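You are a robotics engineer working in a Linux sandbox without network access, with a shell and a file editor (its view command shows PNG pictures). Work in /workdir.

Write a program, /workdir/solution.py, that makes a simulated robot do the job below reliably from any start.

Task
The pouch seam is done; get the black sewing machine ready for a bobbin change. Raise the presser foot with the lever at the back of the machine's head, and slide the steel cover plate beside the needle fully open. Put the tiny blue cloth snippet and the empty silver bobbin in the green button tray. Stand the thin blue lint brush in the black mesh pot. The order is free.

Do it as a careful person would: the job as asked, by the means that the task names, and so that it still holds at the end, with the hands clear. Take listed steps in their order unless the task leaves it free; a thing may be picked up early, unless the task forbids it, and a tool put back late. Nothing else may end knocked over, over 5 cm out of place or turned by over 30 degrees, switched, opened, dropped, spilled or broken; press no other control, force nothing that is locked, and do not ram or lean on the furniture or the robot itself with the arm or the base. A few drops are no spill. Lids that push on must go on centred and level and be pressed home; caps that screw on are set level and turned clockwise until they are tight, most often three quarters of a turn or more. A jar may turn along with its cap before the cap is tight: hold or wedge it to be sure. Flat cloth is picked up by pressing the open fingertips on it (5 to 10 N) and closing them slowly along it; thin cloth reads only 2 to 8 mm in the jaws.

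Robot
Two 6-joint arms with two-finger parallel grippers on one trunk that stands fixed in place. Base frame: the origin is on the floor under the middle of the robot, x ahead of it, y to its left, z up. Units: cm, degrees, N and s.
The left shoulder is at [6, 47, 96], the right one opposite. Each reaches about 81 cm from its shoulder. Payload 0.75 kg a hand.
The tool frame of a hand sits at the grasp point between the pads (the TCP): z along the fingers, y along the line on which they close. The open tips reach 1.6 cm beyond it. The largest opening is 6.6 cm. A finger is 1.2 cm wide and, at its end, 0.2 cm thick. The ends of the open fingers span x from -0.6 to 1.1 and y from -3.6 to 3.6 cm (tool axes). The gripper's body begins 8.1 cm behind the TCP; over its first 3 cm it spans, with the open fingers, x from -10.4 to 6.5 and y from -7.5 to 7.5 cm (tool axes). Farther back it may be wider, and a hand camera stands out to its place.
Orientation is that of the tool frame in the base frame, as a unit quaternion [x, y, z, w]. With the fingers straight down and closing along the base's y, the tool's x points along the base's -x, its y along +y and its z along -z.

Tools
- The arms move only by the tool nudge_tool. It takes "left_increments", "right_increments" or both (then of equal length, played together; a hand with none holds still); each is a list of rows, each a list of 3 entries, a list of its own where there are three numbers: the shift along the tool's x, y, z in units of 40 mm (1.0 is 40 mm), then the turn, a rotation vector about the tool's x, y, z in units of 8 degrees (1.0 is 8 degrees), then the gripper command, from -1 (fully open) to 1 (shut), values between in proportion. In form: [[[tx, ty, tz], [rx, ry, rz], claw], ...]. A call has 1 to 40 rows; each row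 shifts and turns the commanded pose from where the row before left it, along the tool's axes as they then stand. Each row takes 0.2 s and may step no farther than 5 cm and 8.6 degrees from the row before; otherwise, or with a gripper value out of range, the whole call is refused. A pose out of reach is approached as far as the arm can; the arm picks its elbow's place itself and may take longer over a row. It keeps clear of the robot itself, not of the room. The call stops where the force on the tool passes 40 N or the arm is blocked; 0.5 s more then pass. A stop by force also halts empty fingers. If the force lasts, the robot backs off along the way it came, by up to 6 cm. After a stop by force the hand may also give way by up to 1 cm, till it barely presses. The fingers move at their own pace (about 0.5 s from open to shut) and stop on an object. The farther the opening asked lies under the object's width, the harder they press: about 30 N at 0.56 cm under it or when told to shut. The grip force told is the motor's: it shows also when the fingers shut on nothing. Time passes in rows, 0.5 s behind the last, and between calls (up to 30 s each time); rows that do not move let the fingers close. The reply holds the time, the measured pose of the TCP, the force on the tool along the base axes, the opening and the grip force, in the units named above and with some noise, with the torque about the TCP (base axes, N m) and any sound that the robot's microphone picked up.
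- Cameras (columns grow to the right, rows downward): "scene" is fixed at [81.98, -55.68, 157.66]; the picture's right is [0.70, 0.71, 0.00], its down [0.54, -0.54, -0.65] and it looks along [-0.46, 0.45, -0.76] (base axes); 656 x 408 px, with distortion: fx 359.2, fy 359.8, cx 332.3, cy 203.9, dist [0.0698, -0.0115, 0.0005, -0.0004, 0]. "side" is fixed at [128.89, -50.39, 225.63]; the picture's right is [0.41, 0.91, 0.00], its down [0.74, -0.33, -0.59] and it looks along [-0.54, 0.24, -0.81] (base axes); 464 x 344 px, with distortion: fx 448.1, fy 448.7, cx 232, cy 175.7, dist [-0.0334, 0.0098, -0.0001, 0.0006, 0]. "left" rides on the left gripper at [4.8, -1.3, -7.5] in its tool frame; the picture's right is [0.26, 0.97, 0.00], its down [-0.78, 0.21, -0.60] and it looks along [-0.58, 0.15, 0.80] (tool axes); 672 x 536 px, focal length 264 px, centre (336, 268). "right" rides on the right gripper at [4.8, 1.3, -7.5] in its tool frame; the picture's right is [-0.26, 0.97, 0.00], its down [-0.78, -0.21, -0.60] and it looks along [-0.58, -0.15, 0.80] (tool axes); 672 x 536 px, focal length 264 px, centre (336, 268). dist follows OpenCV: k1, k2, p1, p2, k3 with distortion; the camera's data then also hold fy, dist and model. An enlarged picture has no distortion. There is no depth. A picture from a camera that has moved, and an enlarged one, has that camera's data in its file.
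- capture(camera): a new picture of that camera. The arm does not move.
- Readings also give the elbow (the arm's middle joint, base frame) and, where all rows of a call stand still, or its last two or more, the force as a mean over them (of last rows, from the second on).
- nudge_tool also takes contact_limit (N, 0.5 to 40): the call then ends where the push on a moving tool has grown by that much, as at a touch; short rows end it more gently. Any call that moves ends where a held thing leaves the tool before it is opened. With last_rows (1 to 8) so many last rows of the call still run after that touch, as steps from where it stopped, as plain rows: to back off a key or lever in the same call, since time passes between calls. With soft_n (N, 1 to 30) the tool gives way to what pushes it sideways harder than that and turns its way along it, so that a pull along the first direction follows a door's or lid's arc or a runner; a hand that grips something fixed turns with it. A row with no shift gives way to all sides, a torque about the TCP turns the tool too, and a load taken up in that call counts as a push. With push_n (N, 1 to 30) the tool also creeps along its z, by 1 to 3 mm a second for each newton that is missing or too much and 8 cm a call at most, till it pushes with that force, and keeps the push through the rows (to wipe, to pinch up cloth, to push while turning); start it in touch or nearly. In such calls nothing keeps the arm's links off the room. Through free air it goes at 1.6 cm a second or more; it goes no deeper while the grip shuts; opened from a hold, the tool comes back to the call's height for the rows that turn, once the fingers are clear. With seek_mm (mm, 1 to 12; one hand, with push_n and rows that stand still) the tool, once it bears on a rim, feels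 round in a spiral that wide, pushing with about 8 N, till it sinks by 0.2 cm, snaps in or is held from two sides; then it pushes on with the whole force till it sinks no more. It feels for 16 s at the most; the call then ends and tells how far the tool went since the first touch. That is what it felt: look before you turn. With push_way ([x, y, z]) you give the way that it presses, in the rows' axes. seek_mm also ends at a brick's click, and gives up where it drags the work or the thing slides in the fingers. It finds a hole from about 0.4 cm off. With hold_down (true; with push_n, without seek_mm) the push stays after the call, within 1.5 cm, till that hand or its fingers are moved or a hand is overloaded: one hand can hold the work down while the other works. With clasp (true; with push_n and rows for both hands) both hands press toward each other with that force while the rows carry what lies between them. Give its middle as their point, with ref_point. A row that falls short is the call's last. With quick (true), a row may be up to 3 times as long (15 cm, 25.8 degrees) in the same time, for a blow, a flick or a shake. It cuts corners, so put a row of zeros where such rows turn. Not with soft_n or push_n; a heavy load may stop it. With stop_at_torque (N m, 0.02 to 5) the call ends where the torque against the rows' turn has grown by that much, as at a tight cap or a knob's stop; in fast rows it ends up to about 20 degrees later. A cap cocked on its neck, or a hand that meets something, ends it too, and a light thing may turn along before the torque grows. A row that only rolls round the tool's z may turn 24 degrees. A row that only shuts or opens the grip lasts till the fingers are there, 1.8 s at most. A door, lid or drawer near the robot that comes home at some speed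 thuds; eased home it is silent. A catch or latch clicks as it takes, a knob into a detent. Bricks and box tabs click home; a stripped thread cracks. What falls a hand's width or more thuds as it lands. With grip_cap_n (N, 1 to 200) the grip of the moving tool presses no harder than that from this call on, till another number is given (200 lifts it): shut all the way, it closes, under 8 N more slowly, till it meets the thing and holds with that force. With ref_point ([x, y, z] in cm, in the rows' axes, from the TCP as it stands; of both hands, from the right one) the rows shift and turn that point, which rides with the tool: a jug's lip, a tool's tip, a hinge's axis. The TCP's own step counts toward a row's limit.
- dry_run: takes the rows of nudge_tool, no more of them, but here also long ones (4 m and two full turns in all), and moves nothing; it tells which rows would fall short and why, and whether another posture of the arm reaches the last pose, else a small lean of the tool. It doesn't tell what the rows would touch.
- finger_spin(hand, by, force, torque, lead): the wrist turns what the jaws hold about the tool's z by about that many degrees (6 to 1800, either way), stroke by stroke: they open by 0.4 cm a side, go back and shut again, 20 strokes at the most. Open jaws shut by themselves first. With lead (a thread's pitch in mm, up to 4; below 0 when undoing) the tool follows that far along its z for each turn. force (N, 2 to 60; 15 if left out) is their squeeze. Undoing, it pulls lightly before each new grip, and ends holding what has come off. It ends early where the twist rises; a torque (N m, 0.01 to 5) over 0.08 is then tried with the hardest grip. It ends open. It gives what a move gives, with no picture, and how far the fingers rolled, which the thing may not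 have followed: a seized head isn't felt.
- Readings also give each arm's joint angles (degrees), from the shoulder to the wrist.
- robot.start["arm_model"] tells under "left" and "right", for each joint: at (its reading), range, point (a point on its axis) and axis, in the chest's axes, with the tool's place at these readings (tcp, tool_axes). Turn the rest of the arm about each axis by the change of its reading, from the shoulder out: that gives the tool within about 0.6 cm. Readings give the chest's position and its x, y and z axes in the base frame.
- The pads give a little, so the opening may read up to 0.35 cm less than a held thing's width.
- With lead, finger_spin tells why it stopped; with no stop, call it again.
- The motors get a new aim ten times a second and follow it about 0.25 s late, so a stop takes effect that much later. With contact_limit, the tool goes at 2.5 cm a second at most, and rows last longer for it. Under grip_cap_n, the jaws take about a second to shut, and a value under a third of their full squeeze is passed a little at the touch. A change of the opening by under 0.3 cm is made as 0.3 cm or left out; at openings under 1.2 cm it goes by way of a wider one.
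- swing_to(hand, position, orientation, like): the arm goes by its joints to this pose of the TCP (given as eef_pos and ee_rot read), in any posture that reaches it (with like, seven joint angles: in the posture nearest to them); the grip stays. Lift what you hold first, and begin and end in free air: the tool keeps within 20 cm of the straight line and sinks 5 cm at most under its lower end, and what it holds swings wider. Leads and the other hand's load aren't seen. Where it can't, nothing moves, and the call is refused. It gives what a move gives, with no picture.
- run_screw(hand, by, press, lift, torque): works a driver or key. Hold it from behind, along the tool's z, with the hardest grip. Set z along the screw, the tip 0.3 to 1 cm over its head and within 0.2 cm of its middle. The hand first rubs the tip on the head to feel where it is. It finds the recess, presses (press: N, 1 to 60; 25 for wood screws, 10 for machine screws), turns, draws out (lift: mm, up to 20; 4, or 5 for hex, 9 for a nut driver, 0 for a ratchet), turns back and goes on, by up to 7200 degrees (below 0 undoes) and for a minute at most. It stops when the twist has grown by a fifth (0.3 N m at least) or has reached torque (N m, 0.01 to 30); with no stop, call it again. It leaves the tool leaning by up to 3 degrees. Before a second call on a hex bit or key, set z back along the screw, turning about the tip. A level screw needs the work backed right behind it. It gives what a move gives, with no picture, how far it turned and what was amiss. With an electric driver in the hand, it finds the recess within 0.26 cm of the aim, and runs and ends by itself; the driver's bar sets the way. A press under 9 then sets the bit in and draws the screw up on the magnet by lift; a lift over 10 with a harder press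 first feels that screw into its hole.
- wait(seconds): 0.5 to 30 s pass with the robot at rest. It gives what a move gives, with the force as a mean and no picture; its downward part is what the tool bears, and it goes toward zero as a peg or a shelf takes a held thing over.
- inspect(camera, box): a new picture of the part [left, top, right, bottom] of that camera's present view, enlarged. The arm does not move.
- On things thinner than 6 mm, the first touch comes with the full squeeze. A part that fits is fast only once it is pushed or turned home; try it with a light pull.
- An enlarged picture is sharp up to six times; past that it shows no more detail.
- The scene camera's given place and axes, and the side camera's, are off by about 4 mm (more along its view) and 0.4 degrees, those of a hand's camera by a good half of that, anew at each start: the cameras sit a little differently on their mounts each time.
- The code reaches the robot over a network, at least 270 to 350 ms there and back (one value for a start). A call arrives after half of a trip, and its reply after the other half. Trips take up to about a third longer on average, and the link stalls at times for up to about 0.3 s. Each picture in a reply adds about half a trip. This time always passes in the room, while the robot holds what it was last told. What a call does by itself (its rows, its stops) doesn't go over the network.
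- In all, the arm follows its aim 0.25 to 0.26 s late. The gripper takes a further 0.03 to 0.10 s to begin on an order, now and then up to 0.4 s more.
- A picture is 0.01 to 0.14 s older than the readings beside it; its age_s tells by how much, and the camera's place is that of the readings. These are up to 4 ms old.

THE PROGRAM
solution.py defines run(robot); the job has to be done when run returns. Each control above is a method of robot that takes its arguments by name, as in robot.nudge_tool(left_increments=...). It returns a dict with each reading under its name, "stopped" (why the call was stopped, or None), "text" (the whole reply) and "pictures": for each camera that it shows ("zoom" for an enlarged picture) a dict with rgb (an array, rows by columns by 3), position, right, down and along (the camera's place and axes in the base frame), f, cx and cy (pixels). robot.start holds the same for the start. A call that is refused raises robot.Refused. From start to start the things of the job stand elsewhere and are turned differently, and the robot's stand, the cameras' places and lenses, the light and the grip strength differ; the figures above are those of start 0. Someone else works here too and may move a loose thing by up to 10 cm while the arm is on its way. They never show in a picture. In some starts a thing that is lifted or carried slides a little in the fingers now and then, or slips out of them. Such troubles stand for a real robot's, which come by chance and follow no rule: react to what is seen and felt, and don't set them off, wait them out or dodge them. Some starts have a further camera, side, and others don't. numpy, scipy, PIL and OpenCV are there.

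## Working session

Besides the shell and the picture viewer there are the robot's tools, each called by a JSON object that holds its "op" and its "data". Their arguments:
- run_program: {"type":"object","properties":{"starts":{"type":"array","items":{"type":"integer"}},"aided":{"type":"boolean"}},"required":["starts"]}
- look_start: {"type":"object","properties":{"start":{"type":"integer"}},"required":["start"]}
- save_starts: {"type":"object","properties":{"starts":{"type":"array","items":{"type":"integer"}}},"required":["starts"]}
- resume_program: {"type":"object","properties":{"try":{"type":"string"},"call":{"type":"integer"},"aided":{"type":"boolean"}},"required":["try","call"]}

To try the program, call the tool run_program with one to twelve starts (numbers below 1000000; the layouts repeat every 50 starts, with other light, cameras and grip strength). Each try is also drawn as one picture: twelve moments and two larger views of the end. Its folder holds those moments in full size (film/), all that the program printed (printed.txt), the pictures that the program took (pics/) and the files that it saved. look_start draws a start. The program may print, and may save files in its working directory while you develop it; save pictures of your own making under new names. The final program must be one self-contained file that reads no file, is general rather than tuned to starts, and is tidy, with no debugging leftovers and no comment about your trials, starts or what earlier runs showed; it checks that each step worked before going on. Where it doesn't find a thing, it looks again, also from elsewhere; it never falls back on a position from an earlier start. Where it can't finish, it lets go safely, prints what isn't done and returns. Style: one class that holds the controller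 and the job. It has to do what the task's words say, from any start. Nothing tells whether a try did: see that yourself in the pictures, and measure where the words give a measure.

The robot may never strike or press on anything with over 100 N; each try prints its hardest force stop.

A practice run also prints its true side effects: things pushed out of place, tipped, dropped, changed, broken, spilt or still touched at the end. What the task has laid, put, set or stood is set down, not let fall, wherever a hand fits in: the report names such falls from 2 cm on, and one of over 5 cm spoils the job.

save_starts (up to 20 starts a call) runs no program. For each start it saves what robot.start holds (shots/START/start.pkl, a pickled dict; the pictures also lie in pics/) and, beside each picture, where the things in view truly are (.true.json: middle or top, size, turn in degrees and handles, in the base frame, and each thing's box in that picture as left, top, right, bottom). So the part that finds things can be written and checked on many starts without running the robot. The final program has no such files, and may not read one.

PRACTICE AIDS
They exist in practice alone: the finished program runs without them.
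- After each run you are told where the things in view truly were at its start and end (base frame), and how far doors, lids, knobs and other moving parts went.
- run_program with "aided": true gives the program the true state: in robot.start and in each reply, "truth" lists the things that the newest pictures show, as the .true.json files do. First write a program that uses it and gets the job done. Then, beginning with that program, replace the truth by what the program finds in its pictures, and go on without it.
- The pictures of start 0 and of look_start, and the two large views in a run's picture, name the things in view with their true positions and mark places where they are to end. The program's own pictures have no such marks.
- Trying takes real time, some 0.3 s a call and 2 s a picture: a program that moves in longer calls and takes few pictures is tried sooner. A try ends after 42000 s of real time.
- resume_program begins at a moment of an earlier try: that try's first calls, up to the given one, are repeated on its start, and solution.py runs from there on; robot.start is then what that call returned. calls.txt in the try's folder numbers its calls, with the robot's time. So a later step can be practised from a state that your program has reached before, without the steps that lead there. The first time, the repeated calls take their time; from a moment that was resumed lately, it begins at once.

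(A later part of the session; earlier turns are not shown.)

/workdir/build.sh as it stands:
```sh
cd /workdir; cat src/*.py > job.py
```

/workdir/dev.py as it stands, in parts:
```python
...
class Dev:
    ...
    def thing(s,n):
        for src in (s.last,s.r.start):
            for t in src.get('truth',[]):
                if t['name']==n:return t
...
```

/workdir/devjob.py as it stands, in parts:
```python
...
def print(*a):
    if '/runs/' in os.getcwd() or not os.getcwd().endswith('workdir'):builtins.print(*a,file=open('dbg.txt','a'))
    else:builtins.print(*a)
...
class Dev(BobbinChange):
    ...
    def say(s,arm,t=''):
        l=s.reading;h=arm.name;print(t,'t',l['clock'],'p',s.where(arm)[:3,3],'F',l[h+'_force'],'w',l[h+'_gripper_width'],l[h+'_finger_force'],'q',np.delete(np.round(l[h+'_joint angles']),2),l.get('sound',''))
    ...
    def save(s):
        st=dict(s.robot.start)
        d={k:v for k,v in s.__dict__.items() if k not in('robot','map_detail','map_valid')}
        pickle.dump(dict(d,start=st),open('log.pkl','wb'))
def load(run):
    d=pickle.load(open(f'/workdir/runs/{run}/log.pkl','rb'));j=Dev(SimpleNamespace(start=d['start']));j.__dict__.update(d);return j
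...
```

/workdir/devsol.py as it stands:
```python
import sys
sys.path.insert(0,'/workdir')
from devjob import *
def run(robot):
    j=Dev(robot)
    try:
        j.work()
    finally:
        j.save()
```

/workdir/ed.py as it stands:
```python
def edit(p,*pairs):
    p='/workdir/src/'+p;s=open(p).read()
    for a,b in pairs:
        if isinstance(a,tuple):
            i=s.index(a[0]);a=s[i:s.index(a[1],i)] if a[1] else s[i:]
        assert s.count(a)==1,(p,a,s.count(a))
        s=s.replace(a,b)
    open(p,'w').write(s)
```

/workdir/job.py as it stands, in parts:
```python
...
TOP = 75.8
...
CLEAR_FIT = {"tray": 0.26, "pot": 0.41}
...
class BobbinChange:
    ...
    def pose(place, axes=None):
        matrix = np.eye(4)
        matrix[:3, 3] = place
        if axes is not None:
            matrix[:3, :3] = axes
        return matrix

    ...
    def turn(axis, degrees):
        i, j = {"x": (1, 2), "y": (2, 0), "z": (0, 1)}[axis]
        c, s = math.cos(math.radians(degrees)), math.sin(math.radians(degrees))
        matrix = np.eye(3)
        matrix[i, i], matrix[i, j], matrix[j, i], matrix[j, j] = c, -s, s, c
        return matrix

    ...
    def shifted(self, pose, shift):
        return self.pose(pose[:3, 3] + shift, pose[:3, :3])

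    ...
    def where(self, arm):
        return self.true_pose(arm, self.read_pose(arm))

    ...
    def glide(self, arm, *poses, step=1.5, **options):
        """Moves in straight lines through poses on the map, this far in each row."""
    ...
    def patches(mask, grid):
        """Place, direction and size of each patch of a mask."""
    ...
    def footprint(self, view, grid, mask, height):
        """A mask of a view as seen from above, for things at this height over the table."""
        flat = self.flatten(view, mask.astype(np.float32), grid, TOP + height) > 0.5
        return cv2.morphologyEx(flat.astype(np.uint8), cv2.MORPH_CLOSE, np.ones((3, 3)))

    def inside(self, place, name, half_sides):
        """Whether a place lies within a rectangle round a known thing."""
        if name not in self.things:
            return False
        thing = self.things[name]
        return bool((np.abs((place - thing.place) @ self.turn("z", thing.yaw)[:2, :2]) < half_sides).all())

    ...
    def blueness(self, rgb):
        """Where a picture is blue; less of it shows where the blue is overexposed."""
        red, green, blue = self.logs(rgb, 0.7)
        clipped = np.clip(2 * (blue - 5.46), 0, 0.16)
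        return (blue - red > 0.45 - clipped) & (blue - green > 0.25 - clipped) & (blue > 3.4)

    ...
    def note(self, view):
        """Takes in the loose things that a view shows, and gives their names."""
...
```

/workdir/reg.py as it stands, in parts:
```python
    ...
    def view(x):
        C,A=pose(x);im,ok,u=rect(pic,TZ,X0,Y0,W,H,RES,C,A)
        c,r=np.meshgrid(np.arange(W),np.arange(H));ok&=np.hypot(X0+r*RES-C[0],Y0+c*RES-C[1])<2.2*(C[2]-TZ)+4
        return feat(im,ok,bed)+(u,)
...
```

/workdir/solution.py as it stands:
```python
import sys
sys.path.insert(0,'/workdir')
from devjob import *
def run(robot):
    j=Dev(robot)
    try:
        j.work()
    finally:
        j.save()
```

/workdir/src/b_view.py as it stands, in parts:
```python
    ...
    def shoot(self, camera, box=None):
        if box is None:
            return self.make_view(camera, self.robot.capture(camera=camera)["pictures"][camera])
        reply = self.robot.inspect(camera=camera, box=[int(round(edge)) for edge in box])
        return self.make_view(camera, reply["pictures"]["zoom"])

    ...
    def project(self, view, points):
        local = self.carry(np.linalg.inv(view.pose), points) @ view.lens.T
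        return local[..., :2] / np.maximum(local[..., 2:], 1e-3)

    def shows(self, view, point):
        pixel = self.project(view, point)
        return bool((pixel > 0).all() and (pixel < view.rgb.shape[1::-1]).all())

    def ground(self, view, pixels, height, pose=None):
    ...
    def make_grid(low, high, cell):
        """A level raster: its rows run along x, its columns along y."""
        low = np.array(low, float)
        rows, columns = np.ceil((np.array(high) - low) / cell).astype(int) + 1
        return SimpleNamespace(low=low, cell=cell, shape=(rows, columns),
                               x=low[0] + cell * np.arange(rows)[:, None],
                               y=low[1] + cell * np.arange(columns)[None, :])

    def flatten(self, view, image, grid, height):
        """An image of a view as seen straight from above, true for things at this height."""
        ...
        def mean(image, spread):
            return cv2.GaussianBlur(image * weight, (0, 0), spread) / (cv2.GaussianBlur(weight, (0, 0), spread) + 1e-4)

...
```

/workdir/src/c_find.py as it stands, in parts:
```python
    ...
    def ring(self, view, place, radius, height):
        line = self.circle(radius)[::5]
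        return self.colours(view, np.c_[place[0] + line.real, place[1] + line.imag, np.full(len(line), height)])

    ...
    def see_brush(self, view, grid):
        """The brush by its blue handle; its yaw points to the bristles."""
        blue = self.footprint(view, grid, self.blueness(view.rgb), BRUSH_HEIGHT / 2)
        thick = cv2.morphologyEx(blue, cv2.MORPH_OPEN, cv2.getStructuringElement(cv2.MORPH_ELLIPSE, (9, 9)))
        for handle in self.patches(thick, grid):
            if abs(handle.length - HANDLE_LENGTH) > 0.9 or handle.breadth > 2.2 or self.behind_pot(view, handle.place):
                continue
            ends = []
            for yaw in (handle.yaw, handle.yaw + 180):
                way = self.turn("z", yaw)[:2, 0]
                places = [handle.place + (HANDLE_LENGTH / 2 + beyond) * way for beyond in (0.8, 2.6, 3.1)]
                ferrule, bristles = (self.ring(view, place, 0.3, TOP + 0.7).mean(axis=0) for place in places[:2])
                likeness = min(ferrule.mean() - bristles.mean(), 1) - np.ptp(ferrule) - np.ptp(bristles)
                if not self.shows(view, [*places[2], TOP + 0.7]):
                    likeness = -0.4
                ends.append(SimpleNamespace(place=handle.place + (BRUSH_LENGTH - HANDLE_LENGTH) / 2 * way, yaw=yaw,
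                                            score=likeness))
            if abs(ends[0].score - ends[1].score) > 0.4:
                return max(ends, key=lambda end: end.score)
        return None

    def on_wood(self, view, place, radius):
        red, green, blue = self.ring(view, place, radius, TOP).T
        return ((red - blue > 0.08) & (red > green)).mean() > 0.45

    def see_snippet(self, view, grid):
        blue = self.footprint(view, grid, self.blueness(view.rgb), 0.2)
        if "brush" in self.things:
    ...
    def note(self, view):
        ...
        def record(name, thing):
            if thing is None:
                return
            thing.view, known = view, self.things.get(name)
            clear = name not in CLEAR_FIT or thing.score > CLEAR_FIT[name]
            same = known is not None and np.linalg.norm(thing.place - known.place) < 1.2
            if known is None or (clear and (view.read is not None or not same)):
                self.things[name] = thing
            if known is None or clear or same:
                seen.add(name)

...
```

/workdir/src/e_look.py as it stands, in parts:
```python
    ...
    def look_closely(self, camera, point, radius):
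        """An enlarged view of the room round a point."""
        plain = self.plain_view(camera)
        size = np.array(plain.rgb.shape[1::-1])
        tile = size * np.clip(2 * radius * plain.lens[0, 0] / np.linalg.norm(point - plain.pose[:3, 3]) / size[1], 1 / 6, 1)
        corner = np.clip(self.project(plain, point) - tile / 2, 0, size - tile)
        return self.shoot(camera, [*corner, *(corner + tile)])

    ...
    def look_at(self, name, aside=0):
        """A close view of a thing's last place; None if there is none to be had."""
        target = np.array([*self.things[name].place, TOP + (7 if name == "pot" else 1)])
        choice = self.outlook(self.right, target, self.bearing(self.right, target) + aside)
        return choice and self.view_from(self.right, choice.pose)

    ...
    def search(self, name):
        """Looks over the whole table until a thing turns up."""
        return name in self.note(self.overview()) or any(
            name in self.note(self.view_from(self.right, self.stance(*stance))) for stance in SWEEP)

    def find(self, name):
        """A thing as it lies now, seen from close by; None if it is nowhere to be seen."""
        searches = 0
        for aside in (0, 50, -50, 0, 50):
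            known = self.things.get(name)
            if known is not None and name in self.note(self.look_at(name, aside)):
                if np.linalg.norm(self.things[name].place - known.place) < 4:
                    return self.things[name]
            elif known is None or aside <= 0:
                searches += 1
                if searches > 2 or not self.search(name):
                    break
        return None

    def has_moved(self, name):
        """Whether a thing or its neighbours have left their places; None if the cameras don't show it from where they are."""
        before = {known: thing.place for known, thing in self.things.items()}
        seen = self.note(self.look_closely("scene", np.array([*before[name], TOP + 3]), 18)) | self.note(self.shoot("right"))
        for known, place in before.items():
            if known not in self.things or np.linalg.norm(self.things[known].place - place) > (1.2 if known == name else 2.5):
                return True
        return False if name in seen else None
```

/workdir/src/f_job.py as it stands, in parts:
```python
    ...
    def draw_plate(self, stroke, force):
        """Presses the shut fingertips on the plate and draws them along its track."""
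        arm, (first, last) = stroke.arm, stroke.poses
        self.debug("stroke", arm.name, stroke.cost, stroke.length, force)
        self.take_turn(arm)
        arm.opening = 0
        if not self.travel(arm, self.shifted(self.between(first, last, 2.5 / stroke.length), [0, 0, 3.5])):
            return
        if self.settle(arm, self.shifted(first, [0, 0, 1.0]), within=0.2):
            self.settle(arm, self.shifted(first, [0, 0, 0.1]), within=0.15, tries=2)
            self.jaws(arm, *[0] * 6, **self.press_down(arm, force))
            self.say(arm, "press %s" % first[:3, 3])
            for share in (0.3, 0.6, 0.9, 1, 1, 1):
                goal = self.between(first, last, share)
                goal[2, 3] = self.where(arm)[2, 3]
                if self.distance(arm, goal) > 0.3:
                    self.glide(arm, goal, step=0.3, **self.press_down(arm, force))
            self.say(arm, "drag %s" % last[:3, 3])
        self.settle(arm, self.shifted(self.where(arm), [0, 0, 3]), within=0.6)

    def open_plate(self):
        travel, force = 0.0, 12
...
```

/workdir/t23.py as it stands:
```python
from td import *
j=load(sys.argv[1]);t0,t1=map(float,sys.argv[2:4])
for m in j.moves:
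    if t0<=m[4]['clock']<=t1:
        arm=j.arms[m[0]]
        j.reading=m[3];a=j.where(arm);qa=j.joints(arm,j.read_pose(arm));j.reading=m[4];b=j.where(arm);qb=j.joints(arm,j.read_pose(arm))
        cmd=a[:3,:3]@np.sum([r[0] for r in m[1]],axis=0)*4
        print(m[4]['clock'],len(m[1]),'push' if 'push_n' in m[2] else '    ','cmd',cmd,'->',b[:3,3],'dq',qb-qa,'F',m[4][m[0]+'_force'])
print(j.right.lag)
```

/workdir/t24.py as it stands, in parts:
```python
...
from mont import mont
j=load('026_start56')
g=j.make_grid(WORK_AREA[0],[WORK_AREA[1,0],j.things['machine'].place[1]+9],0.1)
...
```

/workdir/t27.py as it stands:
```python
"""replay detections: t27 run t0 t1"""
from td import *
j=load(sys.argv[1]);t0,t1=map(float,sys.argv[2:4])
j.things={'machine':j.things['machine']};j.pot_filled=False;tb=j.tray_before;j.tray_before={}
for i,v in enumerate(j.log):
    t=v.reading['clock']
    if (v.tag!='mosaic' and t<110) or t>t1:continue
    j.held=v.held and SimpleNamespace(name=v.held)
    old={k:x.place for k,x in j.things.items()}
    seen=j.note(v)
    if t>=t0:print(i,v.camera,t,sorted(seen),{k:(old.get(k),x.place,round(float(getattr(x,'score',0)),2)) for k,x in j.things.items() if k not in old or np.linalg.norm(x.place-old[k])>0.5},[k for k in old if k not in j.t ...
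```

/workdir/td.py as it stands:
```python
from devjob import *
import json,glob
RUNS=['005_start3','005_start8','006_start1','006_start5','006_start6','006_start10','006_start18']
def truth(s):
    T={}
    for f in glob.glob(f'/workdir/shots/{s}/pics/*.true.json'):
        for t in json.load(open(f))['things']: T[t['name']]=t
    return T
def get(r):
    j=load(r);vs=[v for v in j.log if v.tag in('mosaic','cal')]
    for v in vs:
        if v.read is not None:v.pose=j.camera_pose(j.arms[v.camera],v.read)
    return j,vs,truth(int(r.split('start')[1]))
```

View /workdir/v/a.png

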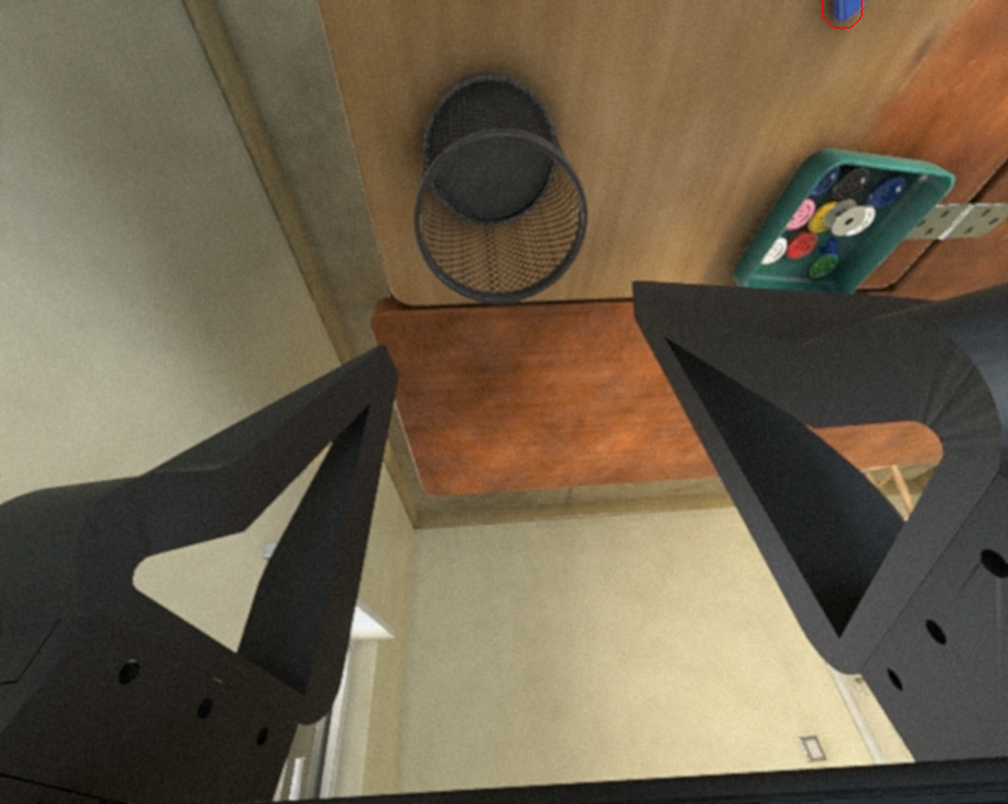

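```bash
cd /workdir && cat > t30.py <<'E'
from td import *
from PIL import Image
j=load('026_start56')
ims=[]
for i in (36,38,41,46):
    v=j.log[i];b=j.things['brush']
    g=j.make_grid(b.place-10,b.place+10,0.1)
    f=j.flatten(v,v.rgb,g,TOP+0.4);m=j.footprint(v,g,j.blueness(v.rgb),0.4)
    thick = cv2.morphologyEx(m, cv2.MORPH_OPEN, cv2.getStructuringElement(cv2.MORPH_ELLIPSE, (9, 9)))
    print(i,[(round(p.length,1),round(p.breadth,1)) for p in j.patches(thick,g)[:3]],[(round(p.length,1),round(p.breadth,1)) for p in j.patches(m,g)[:3]])
    way=j.turn('z',b.yaw)[:2,0]
    print([tuple(int(c) for c in v.rgb[tuple(np.clip(np.rint(j.project(v,[*(b.place+s*way),TOP+0.8])[::-1]).astype(int),0,535))]) for s in (-6,-4,-2,0,2,3)])
    ims.append(np.vstack([f,np.dstack([m*255,thick*255,m*255]).astype(np.uint8)]))
Image.fromarray(np.hstack(ims)).resize((1600,800)).save('v/a.png')
E
python t30.py
```

```text
36 [(6.9, 1.2), (0.9, 0.9), (0.9, 0.7)] [(11.3, 1.2), (3.1, 1.0), (1.1, 0.7)]
[(121, 181, 253), (125, 179, 255), (123, 183, 254), (115, 175, 254), (117, 173, 255), (111, 172, 255)]
38 [(9.2, 1.3), (1.4, 1.2), (1.0, 1.0)] [(11.1, 1.3), (3.1, 1.1), (1.2, 0.8)]
[(115, 176, 255), (119, 180, 255), (131, 187, 255), (138, 190, 255), (138, 192, 255), (140, 193, 255)]
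41 [(7.8, 1.2), (1.1, 1.0), (0.9, 0.7)] [(11.3, 1.2), (3.1, 1.1), (1.2, 0.6)]
[(113, 171, 255), (118, 173, 254), (116, 174, 253), (111, 168, 253), (107, 161, 255), (106, 164, 255)]
46 [(11.0, 1.3), (1.0, 0.9), (1.0, 0.5)] [(11.1, 1.3), (3.1, 1.1), (1.3, 0.6)]
[(110, 168, 254), (115, 171, 254), (126, 182, 255), (128, 181, 253), (134, 187, 255), (132, 187, 254)]
```

View /workdir/v/a.png

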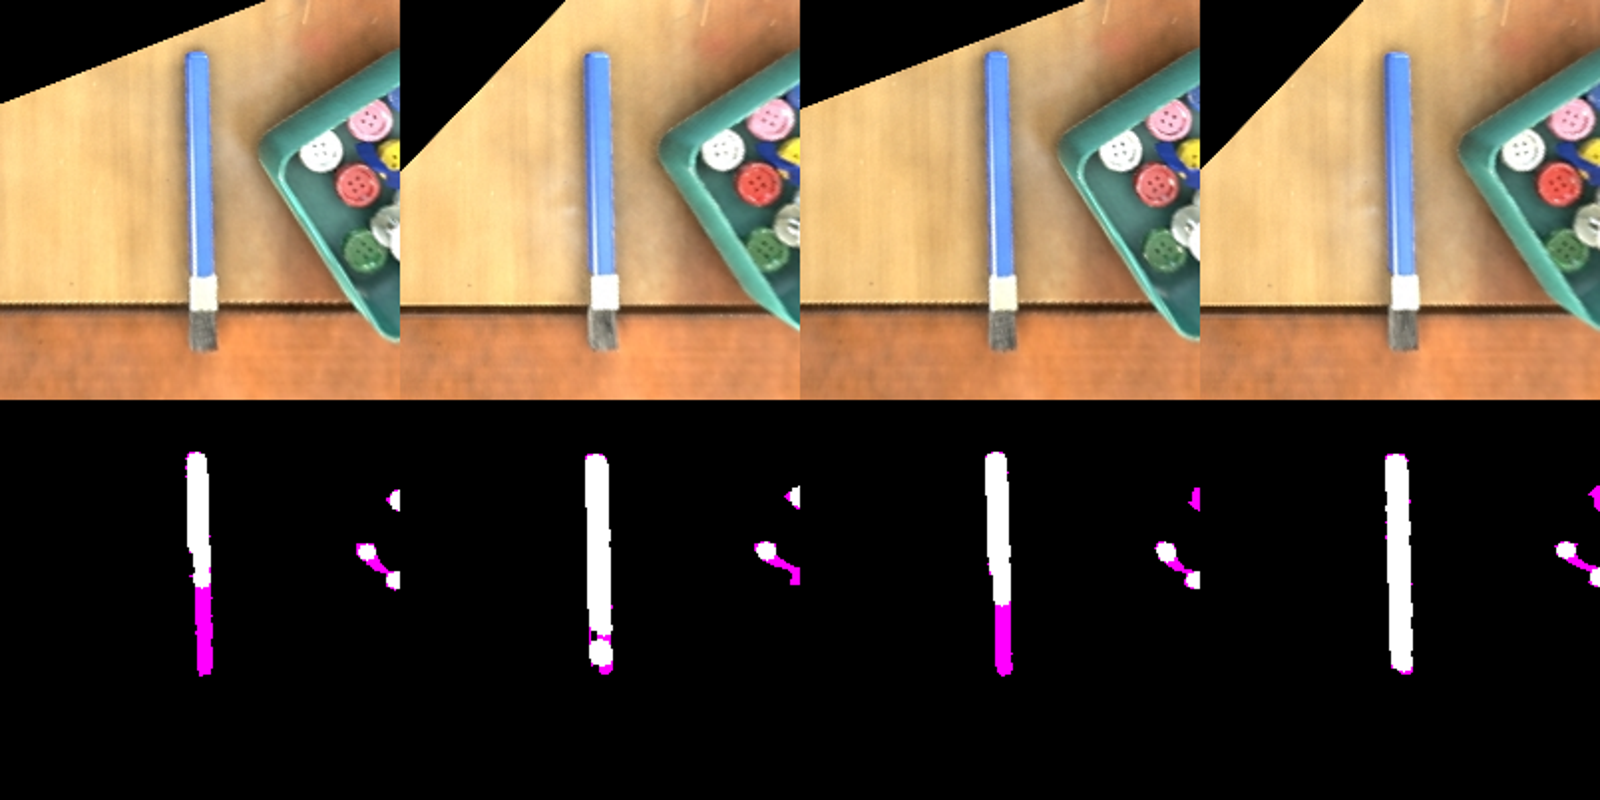

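```bash
cd /workdir && cat > /tmp/e1.py <<'E'
import sys;sys.path.insert(0,'/workdir')
from ed import edit
edit('c_find.py',
("        for handle in self.patches(thick, grid):\n","        for handle in self.patches(thick, grid) + self.patches(blue, grid):\n"),
("""    def on_wood(self, view, place, radius):
        red, green, blue = self.ring(view, place, radius, TOP).T
        return ((red - blue > 0.08) & (red > green)).mean() > 0.45
""","""    def on_wood(self, view, place, radius):
        \"\"\"Whether a view shows the table's top round a place.\"\"\"
        red, green, blue = self.ring(view, place, radius, TOP).T
        whole = self.shows(view, [[place[0] + x, place[1] + y, TOP] for x in (-1.5, 1.5) for y in (-1.5, 1.5)])
        return whole and ((red - blue > 0.08) & (red > green)).mean() > 0.45
"""),
("""            clear = name not in CLEAR_FIT or thing.score > CLEAR_FIT[name]
""","""            distant = view.read is not None and np.linalg.norm(view.pose[:3, 3] - [*thing.place, TOP]) > 38
            clear = name not in CLEAR_FIT or (thing.score > CLEAR_FIT[name] and not distant)
"""),
)
edit('b_view.py',
("""    def shows(self, view, point):
        pixel = self.project(view, point)
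        return bool((pixel > 0).all() and (pixel < view.rgb.shape[1::-1]).all())
""","""    def shows(self, view, points):
        pixels = self.project(view, points)
        return bool((pixels > 0).all() and (pixels < view.rgb.shape[1::-1]).all())
"""))
E
python /tmp/e1.py && sh build.sh && python t27.py 026_start56 330 430; python - <<'E'
import pickle,numpy as np
R=pickle.load(open('/workdir/v/det.pkl','rb'))
for n in('tray','pot'):
  for lo,hi in((0,25),(25,30),(30,34),(34,38),(38,42),(42,60)):
    X=[x for x in R if x['name']==n and x['cam']=='right' and x['err'] is not None and lo<x['dist']<=hi and x['score']>{'tray':.26,'pot':.41}[n]]
    if X:print(n,lo,hi,len(X),np.round(np.quantile([x['err'] for x in X],[.5,.9,1]),2))
E
```

```text
35 right 335.4 ['brush', 'pot', 'tray'] {} []
36 right 341.9 ['brush', 'tray'] {} []
37 scene 351.6 ['brush', 'pot', 'tray', 'wound bobbin'] {} []
38 right 366.3 ['brush', 'tray'] {} []
39 right 373.2 ['brush', 'pot', 'tray'] {} []
40 scene 382.4 ['brush', 'pot', 'tray', 'wound bobbin'] {} []
41 right 395.8 ['brush', 'tray'] {} []
42 scene 404.8 ['brush', 'pot', 'tray', 'wound bobbin'] {} []
43 right 418.0 ['brush', 'pot', 'tray'] {} []
44 right 423.4 ['brush', 'tray'] {} []
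tray 0 25 220 [0.18 0.34 0.65]
tray 25 30 39 [0.15 0.32 0.49]
tray 30 34 37 [0.21 0.33 0.61]
tray 34 38 18 [0.28 0.41 0.61]
tray 38 42 20 [0.25 0.42 2.15]
tray 42 60 34 [0.22 0.42 2.05]
pot 0 25 43 [0.5  0.79 0.89]
pot 25 30 22 [0.32 0.73 1.39]
pot 30 34 30 [0.36 0.7  0.94]
pot 34 38 1 [0.32 0.32 0.32]
```

```bash
cd /workdir && cat > /tmp/e2.py <<'E'
import sys;sys.path.insert(0,'/workdir')
from ed import edit
edit('e_look.py',
(("    def find(self, name):",None),'''    def find(self, name):
        """A thing as it lies now, from close by or else from two searches; None if it is nowhere to be seen."""
        for aside in (0, 50, -50, 0, 50):
            known = self.things.get(name)
            close = known is not None and name in self.note(self.look_at(name, aside))
            if aside > 0 and not close:
                continue
            if not (close or self.search(name)):
                return None
            if known is not None and (close or aside < 0) and np.linalg.norm(self.things[name].place - known.place) < 4:
                return self.things[name]
        return None

    def has_moved(self, name):
        """Whether a thing has left its place or another has come near; None if the cameras don't show it."""
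        before = {known: thing.place for known, thing in self.things.items()}
        seen = self.note(self.look_closely("scene", np.array([*before[name], TOP + 3]), 18)) | self.note(self.shoot("right"))
        if name not in self.things or np.linalg.norm(self.things[name].place - before[name]) > 1.2:
            return True
        for known, thing in self.things.items():
            if np.linalg.norm(thing.place - before.get(known, thing.place)) > 2.5 and self.inside(thing.place, name, 18):
                return True
        return False if name in seen else None
'''))
E
python /tmp/e2.py && sh build.sh; for r in runs/026_* runs/020_*; do echo "## $r"; grep -E "^(stroke|press \[|drag|plate)" $r/dbg.txt | cut -c1-150; done | head -120; python t23.py 026_start118 150 185 | cut -c1-200 | head -50
```

```text
## runs/026_start110
stroke left 1.32 6.2 12
press [40.45 19.04 77.5 ] t 185.4 p [40.65 19.1  77.67] F [-3.0, 2.1, 17.4] w 0.0 25.5 q [ 49.  53.  68. -25.  88. -66.] 
drag [39.92 13.09 77.58] t 194.8 p [40.11 13.1  77.72] F [-5.4, 19.1, 20.2] w 0.0 25.3 q [ 56.  50.  72. -30.  75. -54.] 
plate 2.45 5.25
## runs/026_start118
stroke left 2.97 6.2 12
press [44.58 13.89 77.52] t 181.8 p [45.07 13.54 77.72] F [-13.0, 11.8, 16.8] w 0.0 21.0 q [ 51.  61.  51. -30.  87. -66.] 
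drag [44.35  8.21 77.61] t 190.7 p [44.26  8.26 77.83] F [-5.3, 19.6, 23.1] w 0.0 20.4 q [ 53.  52.  65. -28.  63. -68.] 
plate 2.35 5.1
## runs/026_start50
stroke right 2.54 6.2 12
press [45.38  8.13 77.23] t 188.9 p [45.59  8.92 77.41] F [-12.5, -15.1, 14.9] w 0.0 20.2 q [51. 60. 57. 30. 24. 46.] 
drag [45.45  2.15 77.39] t 197.9 p [45.44  2.2  77.58] F [12.8, 17.8, 16.6] w 0.0 20.3 q [48. 53. 66. 20. 33. 52.] 
plate 2.46 5.25
## runs/026_start51
stroke left 1.75 6.2 12
press [40.88 13.29 77.52] t 193.7 p [41.28 13.05 77.19] F [-9.8, 8.8, 18.5] w 0.0 25.9 q [ 55.  54.  66. -28.  82. -62.] 
drag [40.67  7.55 77.61] t 202.2 p [40.8   7.63 77.33] F [-4.0, 13.8, 18.7] w 0.0 26.4 q [ 58.  50.  70. -26.  66. -56.] 
plate 2.43 5.0
## runs/026_start53
stroke left 1.29 6.2 12
press [40.52 18.8  77.52] t 180.6 p [40.52 18.71 77.58] F [-6.4, 3.6, 16.6] w 0.0 22.2 q [ 53.  49.  76. -35.  80. -61.] 
drag [40.58 12.92 77.61] t 189.3 p [40.74 12.92 77.68] F [-5.4, 12.8, 13.4] w 0.0 22.1 q [ 54.  50.  70. -28.  75. -58.] 
plate 2.49 5.1
## runs/026_start56
stroke left 2.08 6.2 12
press [40.98 12.29 77.52] t 188.4 p [41.28 12.04 77.2 ] F [-10.8, 12.2, 16.6] w 0.0 26.0 q [ 56.  56.  62. -31.  86. -57.] 
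drag [40.77  6.55 77.61] t 197.5 p [40.91  6.56 77.33] F [-3.6, 16.3, 21.2] w 0.0 25.3 q [ 58.  51.  68. -30.  69. -50.] 
plate 2.35 5.0
## runs/026_start58
stroke right 2.55 6.2 12
press [45.43  8.55 77.23] t 205.3 p [45.92  8.94 77.57] F [-14.6, -13.8, 16.2] w 0.0 24.8 q [47. 60. 57. 38. 27. 48.] 
drag [45.57  2.46 77.31] t 217.6 p [45.29  2.53 77.63] F [-9.0, -1.4, 23.5] w 0.0 25.7 q [44. 51. 71. 37. 29. 44.] 
plate 2.42 5.3
## runs/026_start62
stroke left 2.65 6.2 12
press [45.26 13.43 77.42] t 182.0 p [45.72 13.13 77.57] F [-7.6, 6.6, 15.1] w 0.0 22.6 q [ 54.  52.  70. -38.  70.  -1.] 
drag [45.2   7.56 77.43] t 191.1 p [45.08  7.42 77.59] F [0.7, 6.0, 13.9] w 0.0 22.9 q [ 56.  52.  67. -35.  62.  -3.] 
plate 2.4 5.15
## runs/026_start64
stroke left 3.78 3.4 12
press [40.88 13.79 77.52] t 196.4 p [40.92 13.9  77.53] F [-6.7, 6.4, 17.6] w 0.0 23.5 q [ 57.  53.  68. -29.  80. -56.] 
drag [40.64 10.7  77.58] t 203.8 p [40.75 10.68 77.58] F [10.8, -9.7, 15.8] w 0.0 23.8 q [ 59.  46.  81. -35.  60. -60.] 
plate 2.1 3.35
stroke left 1.68 2.85 12
press [40.88 13.64 77.52] t 241.6 p [41.21 13.4  77.51] F [-11.1, 12.0, 16.2] w 0.0 23.6 q [ 57.  53.  69. -30.  78. -55.] 
drag [40.57 11.17 77.57] t 248.1 p [40.56 11.09 77.58] F [10.1, -8.8, 16.1] w 0.0 23.5 q [ 59.  45.  82. -34.  59. -45.] 
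plate 2.49 5.1
## runs/026_start66
stroke left 1.25 6.2 12
press [40.19 18.68 77.52] t 181.2 p [40.25 18.73 77.37] F [-10.2, 8.4, 16.5] w 0.0 25.9 q [ 50.  50.  74. -27.  83. -58.] 
drag [39.96 12.69 77.58] t 190.3 p [40.12 12.53 77.46] F [11.7, -9.8, 11.0] w 0.0 25.7 q [ 55.  50.  71. -28.  76. -56.] 
plate 2.57 5.1
## runs/020_start11
stroke left 1.82 6.2 12
press [41.08 13.09 77.52] t 194.8 p [41.55 12.85 77.28] F [-9.5, 10.4, 16.5] w 0.0 25.0 q [ 56.  55.  65. -30.  83. -61.] 
drag [40.87  7.35 77.61] t 202.4 p [40.84  7.39 77.4 ] F [11.0, -10.5, 14.9] w 0.0 24.2 q [ 58.  50.  71. -28.  66. -56.] 
plate 2.38 5.0
## runs/020_start12
stroke left 2.72 6.2 12
press [45.56 13.03 77.42] t 188.7 p [45.91 12.28 77.37] F [-9.5, 10.3, 16.1] w 0.0 23.7 q [ 54.  52.  70. -38.  70.  -0.] 
drag [45.5   7.16 77.43] t 196.4 p [45.46  7.3  77.44] F [6.4, -1.9, 16.8] w 0.0 23.2 q [ 56.  52.  67. -35.  63.  -4.] 
plate 2.45 5.1
## runs/020_start13
stroke left 2.13 6.2 12
press [41.08 12.09 77.52] t 186.2 p [41.25 11.85 76.96] F [-10.9, 13.5, 17.4] w 0.0 17.4 q [ 56.  55.  64. -30.  84. -60.] 
drag [40.87  6.35 77.61] t 194.4 p [41.05  6.43 77.11] F [0.9, 7.7, 13.9] w 0.0 17.4 q [ 58.  51.  69. -29.  68. -54.] 
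plate 2.34 5.05
## runs/020_start14
stroke left 3.74 3.4 12
press [39.78 13.49 77.52] t 192.0 p [39.98 13.24 77.53] F [-11.1, 13.9, 16.7] w 0.0 21.4 q [ 57.  53.  68. -29.  79. -56.] 
drag [39.54 10.4  77.58] t 199.1 p [39.74 10.42 77.59] F [12.6, -10.9, 15.8] w 0.0 21.2 q [ 59.  46.  80. -35.  60. -60.] 
plate 2.34 3.35
stroke left 1.63 2.85 12
press [39.78 13.34 77.52] t 231.2 p [40.08 12.92 77.54] F [-10.2, 12.4, 16.6] w 0.0 21.3 q [ 57.  53.  68. -29.  79. -56.] 
drag [39.47 10.87 77.57] t 237.4 p [39.7  10.81 77.59] F [9.0, -8.0, 15.6] w 0.0 20.9 q [ 59.  45.  82. -35.  59. -45.] 
plate 2.53 5.15
## runs/020_start15
stroke left 1.77 6.2 12
press [40.28 13.19 77.52] t 198.0 p [40.36 13.09 77.36] F [-11.6, 12.1, 17.3] w 0.0 16.2 q [ 56.  55.  65. -31.  84. -59.] 
drag [40.07  7.45 77.61] t 208.2 p [40.14  7.35 77.47] F [-1.2, 12.4, 13.7] w 0.0 16.4 q [ 59.  50.  70. -30.  66. -53.] 
plate 2.38 5.05
## runs/020_start16
stroke left 1.25 6.2 12
press [40.59 17.88 77.52] t 187.5 p [41.09 17.42 77.3 ] F [-4.9, 3.9, 16.6] w 0.0 26.0 q [ 50.  51.  73. -27.  83. -58.] 
drag [40.36 11.89 77.58] t 195.7 p [40.25 12.1  77.39] F [0.8, 4.9, 14.4] w 0.0 25.5 q [ 55.  50.  71. -28.  77. -57.] 
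plate 2.6 5.1
## runs/020_start17
stroke left 4.11 6.2 12
press [44.91  8.48 77.35] t 181.9 p [45.43  8.14 77.22] F [-13.4, 17.3, 16.1] w 0.0 17.3 q [ 59.  58.  60. -45.  72.  -1.] 
drag [44.91  2.82 77.37] t 190.2 p [44.96  2.85 77.29] F [-5.8, 23.6, 26.3] w 0.0 17.2 q [ 60.  54.  67. -44.  53.  -9.] 
plate 2.45 5.0
## runs/020_start19
stroke left 1.75 6.2 12
press [40.58 12.79 77.52] t 187.2 p [40.95 12.58 77.09] F [-11.0, 11.3, 16.1] w 0.0 25.4 q [ 54.  54.  66. -26.  83. -60.] 
drag [40.27  6.97 77.57] t 194.8 p [40.39  7.1  77.19] F [8.0, -7.2, 15.9] w 0.0 25.3 q [ 59.  51.  70. -29.  68. -50.] 
plate 2.29 4.9
stroke left 0.31 1.3 18
press [40.16 11.43 77.53] t 220.3 p [40.57 11.25 77.17] F [-11.0, 12.1, 21.6] w 0.0 24.4 q [ 54.  48.  74. -22.  70.   6.] 
drag [40.16 10.13 77.53] t 224.5 p [40.34 10.28 77.18] F [-5.1, 17.8, 18.9] w 0.0 24.3 q [ 54.  49.  71. -21.  72.   6.] 
plate 2.28 5.0
## runs/020_start7
stroke left 1.68 6.2 12
press [40.48 13.79 77.52] t 191.1 p [40.55 13.2  77.42] F [-4.0, 0.2, 18.6] w 0.0 26.2 q [ 56.  54.  66. -28.  82. -61.] 
drag [40.27  8.05 77.61] t 199.7 p [40.48  7.93 77.53] F [9.5, -7.6, 14.6] w 0.0 26.2 q [ 58.  49.  71. -27.  65. -55.] 
plate 2.53 5.15
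150.9 2      cmd [-1.57 -0.7  -1.15] -> [35.02 20.76 89.18] dq [ 0.04 -0.05  0.12 -0.18  0.04  0.34] F [-5.0, 0.5, -3.1]
152.3 1      cmd [0. 0. 0.] -> [35.02 20.77 89.2 ] dq [-0.02 -0.07  0.05 -0.04 -0.05  0.15] F [0.8, 1.3, 0.9]
153.9 4      cmd [-4.07  0.45  2.15] -> [31.39 20.82 91.53] dq [ 6.27 -6.3   2.71  7.05  4.11 -4.59] F [7.2, -11.8, -7.9]
154.9 1      cmd [ 0.84 -0.14 -0.62] -> [31.73 20.92 91.64] dq [-0.29  0.42 -0.39 -0.35  0.75  0.89] F [-5.8, 10.6, 3.9]
156.8 5      cmd [ 3.39 -0.23 -2.46] -> [35.09 20.88 89.29] dq [-5.91  5.98 -2.29 -6.96 -4.22  3.95] F [-7.4, 9.4, 5.3]
158.0 1      cmd [0. 0. 0.] -> [35.14 20.77 89.24] dq [-0.03  0.18 -0.14 -0.2  -0.14  0.1 ] F [-6.9, 9.9, 3.7]
159.2 2      cmd [-0.28  0.2  -0.21] -> [35.15 20.77 89.23] dq [-0.1  -0.08  0.16 -0.38 -0.26  0.27] F [-1.2, -1.1, 6.0]
161.2 1      cmd [0. 0. 0.] -> [35.16 20.75 89.26] dq [ 0.05  0.04 -0.02 -0.13  0.14  0.39] F [1.6, -1.8, 0.6]
162.6 3      cmd [-3.97  0.33  3.33] -> [31.23 21.06 91.48] dq [ 6.81 -6.33  3.08  7.7   4.84 -4.95] F [7.0, -12.6, -7.5]
169.7 7      cmd [ 0.03 -0.28 12.1 ] -> [ 31.06  21.07 103.43] dq [  0.16 -15.   -10.74  17.1    8.99 -29.82] F [-0.2, -2.3, -9.6]
176.1 28      cmd [23.46 -8.71 -7.29] -> [44.63 11.64 80.95] dq [ -17.22   64.42  -67.58   33.56   21.   -167.09] F [-16.8, 19.9, 2.8]
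177.8 4      cmd [ 0.18  2.17 -2.45] -> [44.44 13.83 78.58] dq [-0.69  5.83 -4.78 -1.59  7.26  1.68] F [-17.4, 20.9, 4.8]
178.8 1      cmd [ 0.23 -0.04 -1.  ] -> [44.67 13.82 77.78] dq [-0.17  1.63 -1.62 -0.05  0.22  0.11] F [-17.8, 20.9, 6.5]
179.7 1      cmd [ 0.03 -0.1   1.05] -> [44.74 13.82 77.76] dq [-0.   -0.64  1.23 -0.22 -1.25  0.79] F [17.3, -22.2, -1.0]
181.8 6 push cmd [0. 0. 0.] -> [45.06 13.58 77.74] dq [-0.02 -0.22  0.29 -0.3  -1.35  0.94] F [-13.0, 11.8, 16.8]
183.6 5 push cmd [-0.75 -1.55 -0.07] -> [45.04 12.   77.77] dq [ 0.87 -2.06  2.99  0.36 -5.67 -1.39] F [11.6, -16.0, 15.9]
[0.19 1.2  0.34 0.15 0.29 0.2 ]
```

```bash
cd /workdir && cat > /tmp/e3.py <<'E'
import sys;sys.path.insert(0,'/workdir')
from ed import edit
edit('f_job.py',
('''            self.say(arm, "drag %s" % last[:3, 3])
''','''            self.say(arm, "drag %s" % last[:3, 3])
            self.glide(arm, self.shifted(self.where(arm), [0, -0.5, 1.0]), step=0.4)
            self.say(arm, "off")
'''))
E
python /tmp/e3.py && sh build.sh && cp devsol.py solution.py
```

```text
(no output)
```

{"op": "run_program", "data": {"starts": [56,261,266,218,219,208,115,116,101,268,203,206], "aided": true}}

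```text
start 56: the program ran to its end; ended at 598 s after 285 calls; force stops 0; side effects: none; picture: runs/031_start56/film.png
truly, at the start (base frame, cm): presser foot lever middle [34.9, 20.3, 83.9], turned to -0.0 degrees (shut 0.0, open 80.0); slide plate middle [40.0, 15.6, 75.9], slid to 0.0 (shut 0.0, open 5.2); cloth snippet middle [37.2, -2.8, 76.0], its own corners [[37.8, -3.7, 75.8], [37.5, -1.6, 75.8], [36.7, -1.5, 76.0], [36.8, -4.0, 76.2]], 100% lying open; button tray middle [53.9, -0.5, 77.2], turned -57.0 degrees; empty bobbin middle [53.3, -20.1, 76.4], turned -167.0 degrees; lint brush middle [55.3, -9.8, 76.2], turned 1.0 degrees; pen pot middle [55.1, -31.6, 80.7], turned 48.0 degrees; foot pressure screw middle [38.2, 20.4, 95.6], turned to 0.0 degrees (shut -180.0, open 180.0); thread take-up lever middle [40.0, 18.7, 92.0], slid to -0.0 (shut -3.5, open 1.2); thread tension dial middle [38.1, 17.8, 86.1], turned to 0.0 degrees (shut -120.0, open 120.0); needle bar middle [39.6, 20.1, 86.5], slid to 0.77 (shut -0.3, open 2.9); presser foot middle [38.4, 20.0, 81.6], slid to -0.0 (shut 0.0, open 1.0); table leaf middle [42.9, -15.1, 74.9], turned to -0.0 degrees (shut 0.0, open 119.0); navy thread spool middle [40.0, 41.8, 96.8], turned 90.0 degrees; pink bobbin middle [34.0, -28.2, 76.4], turned 90.0 degrees; button middle [49.7, 0.6, 76.4], turned -62.0 degrees
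truly, at the end (base frame, cm): presser foot lever middle [33.0, 20.3, 88.2], turned to 80.0 degrees (shut 0.0, open 80.0); slide plate middle [40.0, 10.4, 75.9], slid to 5.2 (shut 0.0, open 5.2); cloth snippet middle [53.9, -0.5, 76.9], its own corners [[54.7, -0.4, 77.4], [53.6, 0.1, 76.7], [52.7, 0.0, 76.8], [54.6, -0.8, 76.3]], 72% lying open; button tray middle [53.9, -0.5, 77.2], turned -57.0 degrees; empty bobbin middle [56.7, 0.1, 77.1], turned 80.0 degrees; lint brush middle [56.3, -33.8, 83.5], turned -57.0 degrees; pen pot middle [55.1, -31.6, 80.7], turned 48.0 degrees; hand crank middle [40.0, 59.8, 95.6], turned to -0.0 degrees (shut 0.0, open 360.0); pink thread spool middle [29.5, 83.0, 77.9], turned 90.0 degrees; bobbin winder lever middle [36.8, 46.2, 95.4], turned to 0.0 degrees (shut 0.0, open 50.0); pink bobbin middle [34.0, -28.2, 76.4], turned 90.0 degrees; hand wheel middle [40.0, 51.9, 90.3], turned to -0.0 degrees (shut 0.0, open 360.0); black thread spool middle [27.9, 92.4, 77.9], turned 90.0 degrees; white thread spool middle [32.2, 89.4, 77.9], turned 90.0 degrees; winder spindle middle [41.2, 45.8, 95.0], turned to 0.0 degrees (shut 0.0, open 360.0)
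truly, parts that move: presser foot lever turns from 0 (shut) to 80 (open) degrees: -0 at the start, -0 to 80 on the way, 80 at the end; slide plate slides from 0 (shut) to 52 (open) mm: 0 at the start, 0 to 52 on the way, 52 at the end; foot pressure screw turns from -180 (shut) to 180 (open) degrees: 0 at the start, 0 to 0 on the way, 0 at the end; thread take-up lever slides from -35 (shut) to 12 (open) mm: -0 at the start, -0 to -0 on the way, -0 at the end; thread tension dial turns from -120 (shut) to 120 (open) degrees: 0 at the start, 0 to 0 on the way, 0 at the end; needle bar slides from -3 (shut) to 29 (open) mm: 7.7 at the start, 7.7 to 7.7 on the way, 7.7 at the end; presser foot slides from 0 (shut) to 10 (open) mm: -0 at the start, -0 to 8.3 on the way, 8.3 at the end; table leaf turns from 0 (shut) to 119 (open) degrees: -0 at the start, -0 to -0 on the way, -0 at the end
All done.

start 261: the program ran to its end; ended at 416 s after 199 calls; force stops 0; side effects: none; picture: runs/031_start261/film.png
truly, at the start (base frame, cm): presser foot lever middle [34.9, 20.3, 83.9], turned to -0.0 degrees (shut 0.0, open 80.0); slide plate middle [40.0, 15.6, 75.9], slid to 0.0 (shut 0.0, open 5.2); cloth snippet middle [37.2, -2.9, 76.0], its own corners [[37.8, -3.7, 75.8], [37.5, -1.6, 75.8], [36.7, -1.5, 76.0], [36.8, -4.0, 76.2]], 100% lying open; button tray middle [51.3, 2.4, 77.2], turned 21.0 degrees; empty bobbin middle [57.1, -8.4, 76.4], turned -142.0 degrees; lint brush middle [36.1, -14.9, 76.2], turned -51.0 degrees; pen pot middle [43.5, -33.2, 80.7], turned 128.0 degrees; foot pressure screw middle [38.2, 20.4, 95.6], turned to 0.0 degrees (shut -180.0, open 180.0); thread take-up lever middle [40.0, 18.7, 92.0], slid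 to -0.0 (shut -3.5, open 1.2); thread tension dial middle [38.1, 17.8, 86.1], turned to 0.0 degrees (shut -120.0, open 120.0); needle bar middle [39.6, 20.1, 86.5], slid to 0.77 (shut -0.3, open 2.9); presser foot middle [38.4, 20.0, 81.6], slid to -0.0 (shut 0.0, open 1.0); navy thread spool middle [40.0, 41.8, 96.8], turned 90.0 degrees; button middle [47.7, 3.9, 76.5], turned -122.0 degrees; button middle [50.2, 4.2, 76.5], turned -85.0 degrees; button middle [48.5, 0.8, 76.5], turned 127.0 degrees
truly, at the end (base frame, cm): presser foot lever middle [33.0, 20.3, 88.2], turned to 80.0 degrees (shut 0.0, open 80.0); slide plate middle [40.0, 10.4, 75.9], slid to 5.2 (shut 0.0, open 5.2); cloth snippet middle [52.8, 3.5, 76.9], its own corners [[53.3, 3.3, 76.9], [53.3, 3.9, 76.6], [52.6, 4.3, 76.4], [52.3, 2.9, 76.7]], 72% lying open; button tray middle [51.3, 2.4, 77.2], turned 21.0 degrees; empty bobbin middle [50.0, 1.8, 77.2], turned -145.0 degrees; lint brush middle [44.9, -34.4, 83.7], turned 76.0 degrees; pen pot middle [43.5, -33.2, 80.7], turned 128.0 degrees; bobbin winder lever middle [36.9, 46.2, 95.4], turned to 0.0 degrees (shut 0.0, open 50.0); hand wheel middle [40.0, 51.9, 90.3], turned to -0.0 degrees (shut 0.0, open 360.0); pink bobbin middle [30.8, -25.0, 76.4], turned 90.0 degrees; navy thread spool middle [40.0, 41.8, 96.8], turned 90.0 degrees
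truly, parts that move: presser foot lever turns from 0 (shut) to 80 (open) degrees: -0 at the start, -0 to 80 on the way, 80 at the end; slide plate slides from 0 (shut) to 52 (open) mm: 0 at the start, 0 to 52 on the way, 52 at the end; foot pressure screw turns from -180 (shut) to 180 (open) degrees: 0 at the start, 0 to 0 on the way, 0 at the end; thread take-up lever slides from -35 (shut) to 12 (open) mm: -0 at the start, -0 to -0 on the way, -0 at the end; thread tension dial turns from -120 (shut) to 120 (open) degrees: 0 at the start, 0 to 0 on the way, 0 at the end; needle bar slides from -3 (shut) to 29 (open) mm: 7.7 at the start, 7.7 to 7.7 on the way, 7.7 at the end; presser foot slides from 0 (shut) to 10 (open) mm: -0 at the start, -0 to 8.3 on the way, 8.3 at the end; table leaf turns from 0 (shut) to 119 (open) degrees: -0 at the start, -0 to -0 on the way, -0 at the end
All done.

start 266: the program ran to its end; ended at 405 s after 189 calls; force stops 0; side effects: none; picture: runs/031_start266/film.png
truly, at the start (base frame, cm): presser foot lever middle [34.9, 25.3, 83.9], turned to -0.0 degrees (shut 0.0, open 80.0); slide plate middle [40.0, 20.6, 75.9], slid to 0.0 (shut 0.0, open 5.2); cloth snippet middle [37.2, 2.2, 76.0], its own corners [[37.8, 1.3, 75.8], [37.5, 3.4, 75.8], [36.7, 3.5, 76.0], [36.8, 1.0, 76.2]], 100% lying open; button tray middle [50.0, 7.3, 77.2], turned -87.0 degrees; empty bobbin middle [56.2, -18.6, 76.4], turned -31.0 degrees; lint brush middle [48.8, -9.7, 76.2], turned -80.0 degrees; pen pot middle [43.1, -27.2, 80.7], turned -161.0 degrees; foot pressure screw middle [38.2, 25.4, 95.6], turned to 0.0 degrees (shut -180.0, open 180.0); thread take-up lever middle [40.0, 23.7, 92.0], slid to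 -0.0 (shut -3.5, open 1.2); thread tension dial middle [38.1, 22.8, 86.1], turned to 0.0 degrees (shut -120.0, open 120.0); needle bar middle [39.6, 25.1, 86.5], slid to 0.77 (shut -0.3, open 2.9); presser foot middle [38.4, 25.0, 81.6], slid to -0.0 (shut 0.0, open 1.0); button middle [46.9, 10.3, 76.4], turned -92.0 degrees; button middle [47.1, 7.9, 76.4], turned -55.0 degrees; button middle [49.3, 10.4, 76.5], turned 19.0 degrees; button middle [47.2, 5.0, 76.4], turned -18.0 degrees
truly, at the end (base frame, cm): presser foot lever middle [33.0, 25.3, 88.2], turned to 80.0 degrees (shut 0.0, open 80.0); slide plate middle [40.0, 15.4, 75.9], slid to 5.2 (shut 0.0, open 5.2); cloth snippet middle [50.1, 7.0, 77.0], its own corners [[50.4, 7.3, 76.6], [49.7, 7.3, 76.7], [49.2, 6.8, 77.2], [50.5, 6.2, 76.7]], 65% lying open; button tray middle [50.0, 7.3, 77.2], turned -87.0 degrees; empty bobbin middle [50.6, 9.6, 77.2], turned -63.0 degrees; lint brush middle [43.1, -27.3, 83.7], turned -50.0 degrees; pen pot middle [43.1, -27.2, 80.7], turned -161.0 degrees; hand crank middle [40.0, 64.8, 95.6], turned to -0.0 degrees (shut 0.0, open 360.0); bobbin winder lever middle [36.8, 51.2, 95.4], turned to 0.0 degrees (shut 0.0, open 50.0); hand wheel middle [40.0, 56.9, 90.3], turned to -0.0 degrees (shut 0.0, open 360.0); winder spindle middle [41.2, 50.8, 95.0], turned to 0.0 degrees (shut 0.0, open 360.0); navy thread spool middle [40.0, 46.8, 96.8], turned 90.0 degrees; pink thread spool middle [29.5, 88.0, 77.9], turned 90.0 degrees; pink bobbin middle [34.0, -27.5, 76.4], turned 90.0 degrees
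truly, parts that move: presser foot lever turns from 0 (shut) to 80 (open) degrees: -0 at the start, -0 to 80 on the way, 80 at the end; slide plate slides from 0 (shut) to 52 (open) mm: 0 at the start, 0 to 52 on the way, 52 at the end; foot pressure screw turns from -180 (shut) to 180 (open) degrees: 0 at the start, 0 to 0 on the way, 0 at the end; thread take-up lever slides from -35 (shut) to 12 (open) mm: -0 at the start, -0 to -0 on the way, -0 at the end; thread tension dial turns from -120 (shut) to 120 (open) degrees: 0 at the start, 0 to 0 on the way, 0 at the end; needle bar slides from -3 (shut) to 29 (open) mm: 7.7 at the start, 7.7 to 7.7 on the way, 7.7 at the end; presser foot slides from 0 (shut) to 10 (open) mm: -0 at the start, -0 to 8.3 on the way, 8.3 at the end; hand crank turns from 0 (shut) to 360 (open) degrees: -0 at the start, -0 to -0 on the way, -0 at the end
All done.

start 218: the program ran to its end; ended at 528 s after 251 calls; force stops 2, the hardest at 44 N; side effects: pen pot was pushed out of place; picture: runs/031_start218/film.png
truly, at the start (base frame, cm): presser foot lever middle [39.9, 20.3, 83.9], turned to -0.0 degrees (shut 0.0, open 80.0); slide plate middle [45.0, 15.6, 75.9], slid to 0.0 (shut 0.0, open 5.2); cloth snippet middle [42.2, -2.8, 76.0], its own corners [[42.8, -3.7, 75.8], [42.5, -1.6, 75.8], [41.7, -1.5, 76.0], [41.8, -4.0, 76.2]], 100% lying open; button tray middle [61.4, -7.9, 77.1], turned -19.0 degrees; empty bobbin middle [59.2, -16.8, 76.4], turned -17.0 degrees; lint brush middle [37.3, -11.7, 76.2], turned 36.0 degrees; pen pot middle [56.7, -25.7, 80.7], turned -79.0 degrees; foot pressure screw middle [43.2, 20.4, 95.6], turned to 0.0 degrees (shut -180.0, open 180.0); thread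 take-up lever middle [45.0, 18.7, 92.0], slid to -0.0 (shut -3.5, open 1.2); thread tension dial middle [43.1, 17.8, 86.1], turned to 0.0 degrees (shut -120.0, open 120.0); needle bar middle [44.6, 20.1, 86.5], slid to 0.77 (shut -0.3, open 2.9); presser foot middle [43.4, 20.0, 81.6], slid to -0.0 (shut 0.0, open 1.0); navy thread spool middle [45.0, 41.8, 96.8], turned 90.0 degrees; table leaf middle [47.9, -15.1, 74.9], turned to -0.0 degrees (shut 0.0, open 119.0); pink bobbin middle [39.0, -28.4, 76.4], turned 90.0 degrees; bobbin winder lever middle [41.8, 46.2, 95.4], turned to 0.0 degrees (shut 0.0, open 50.0)
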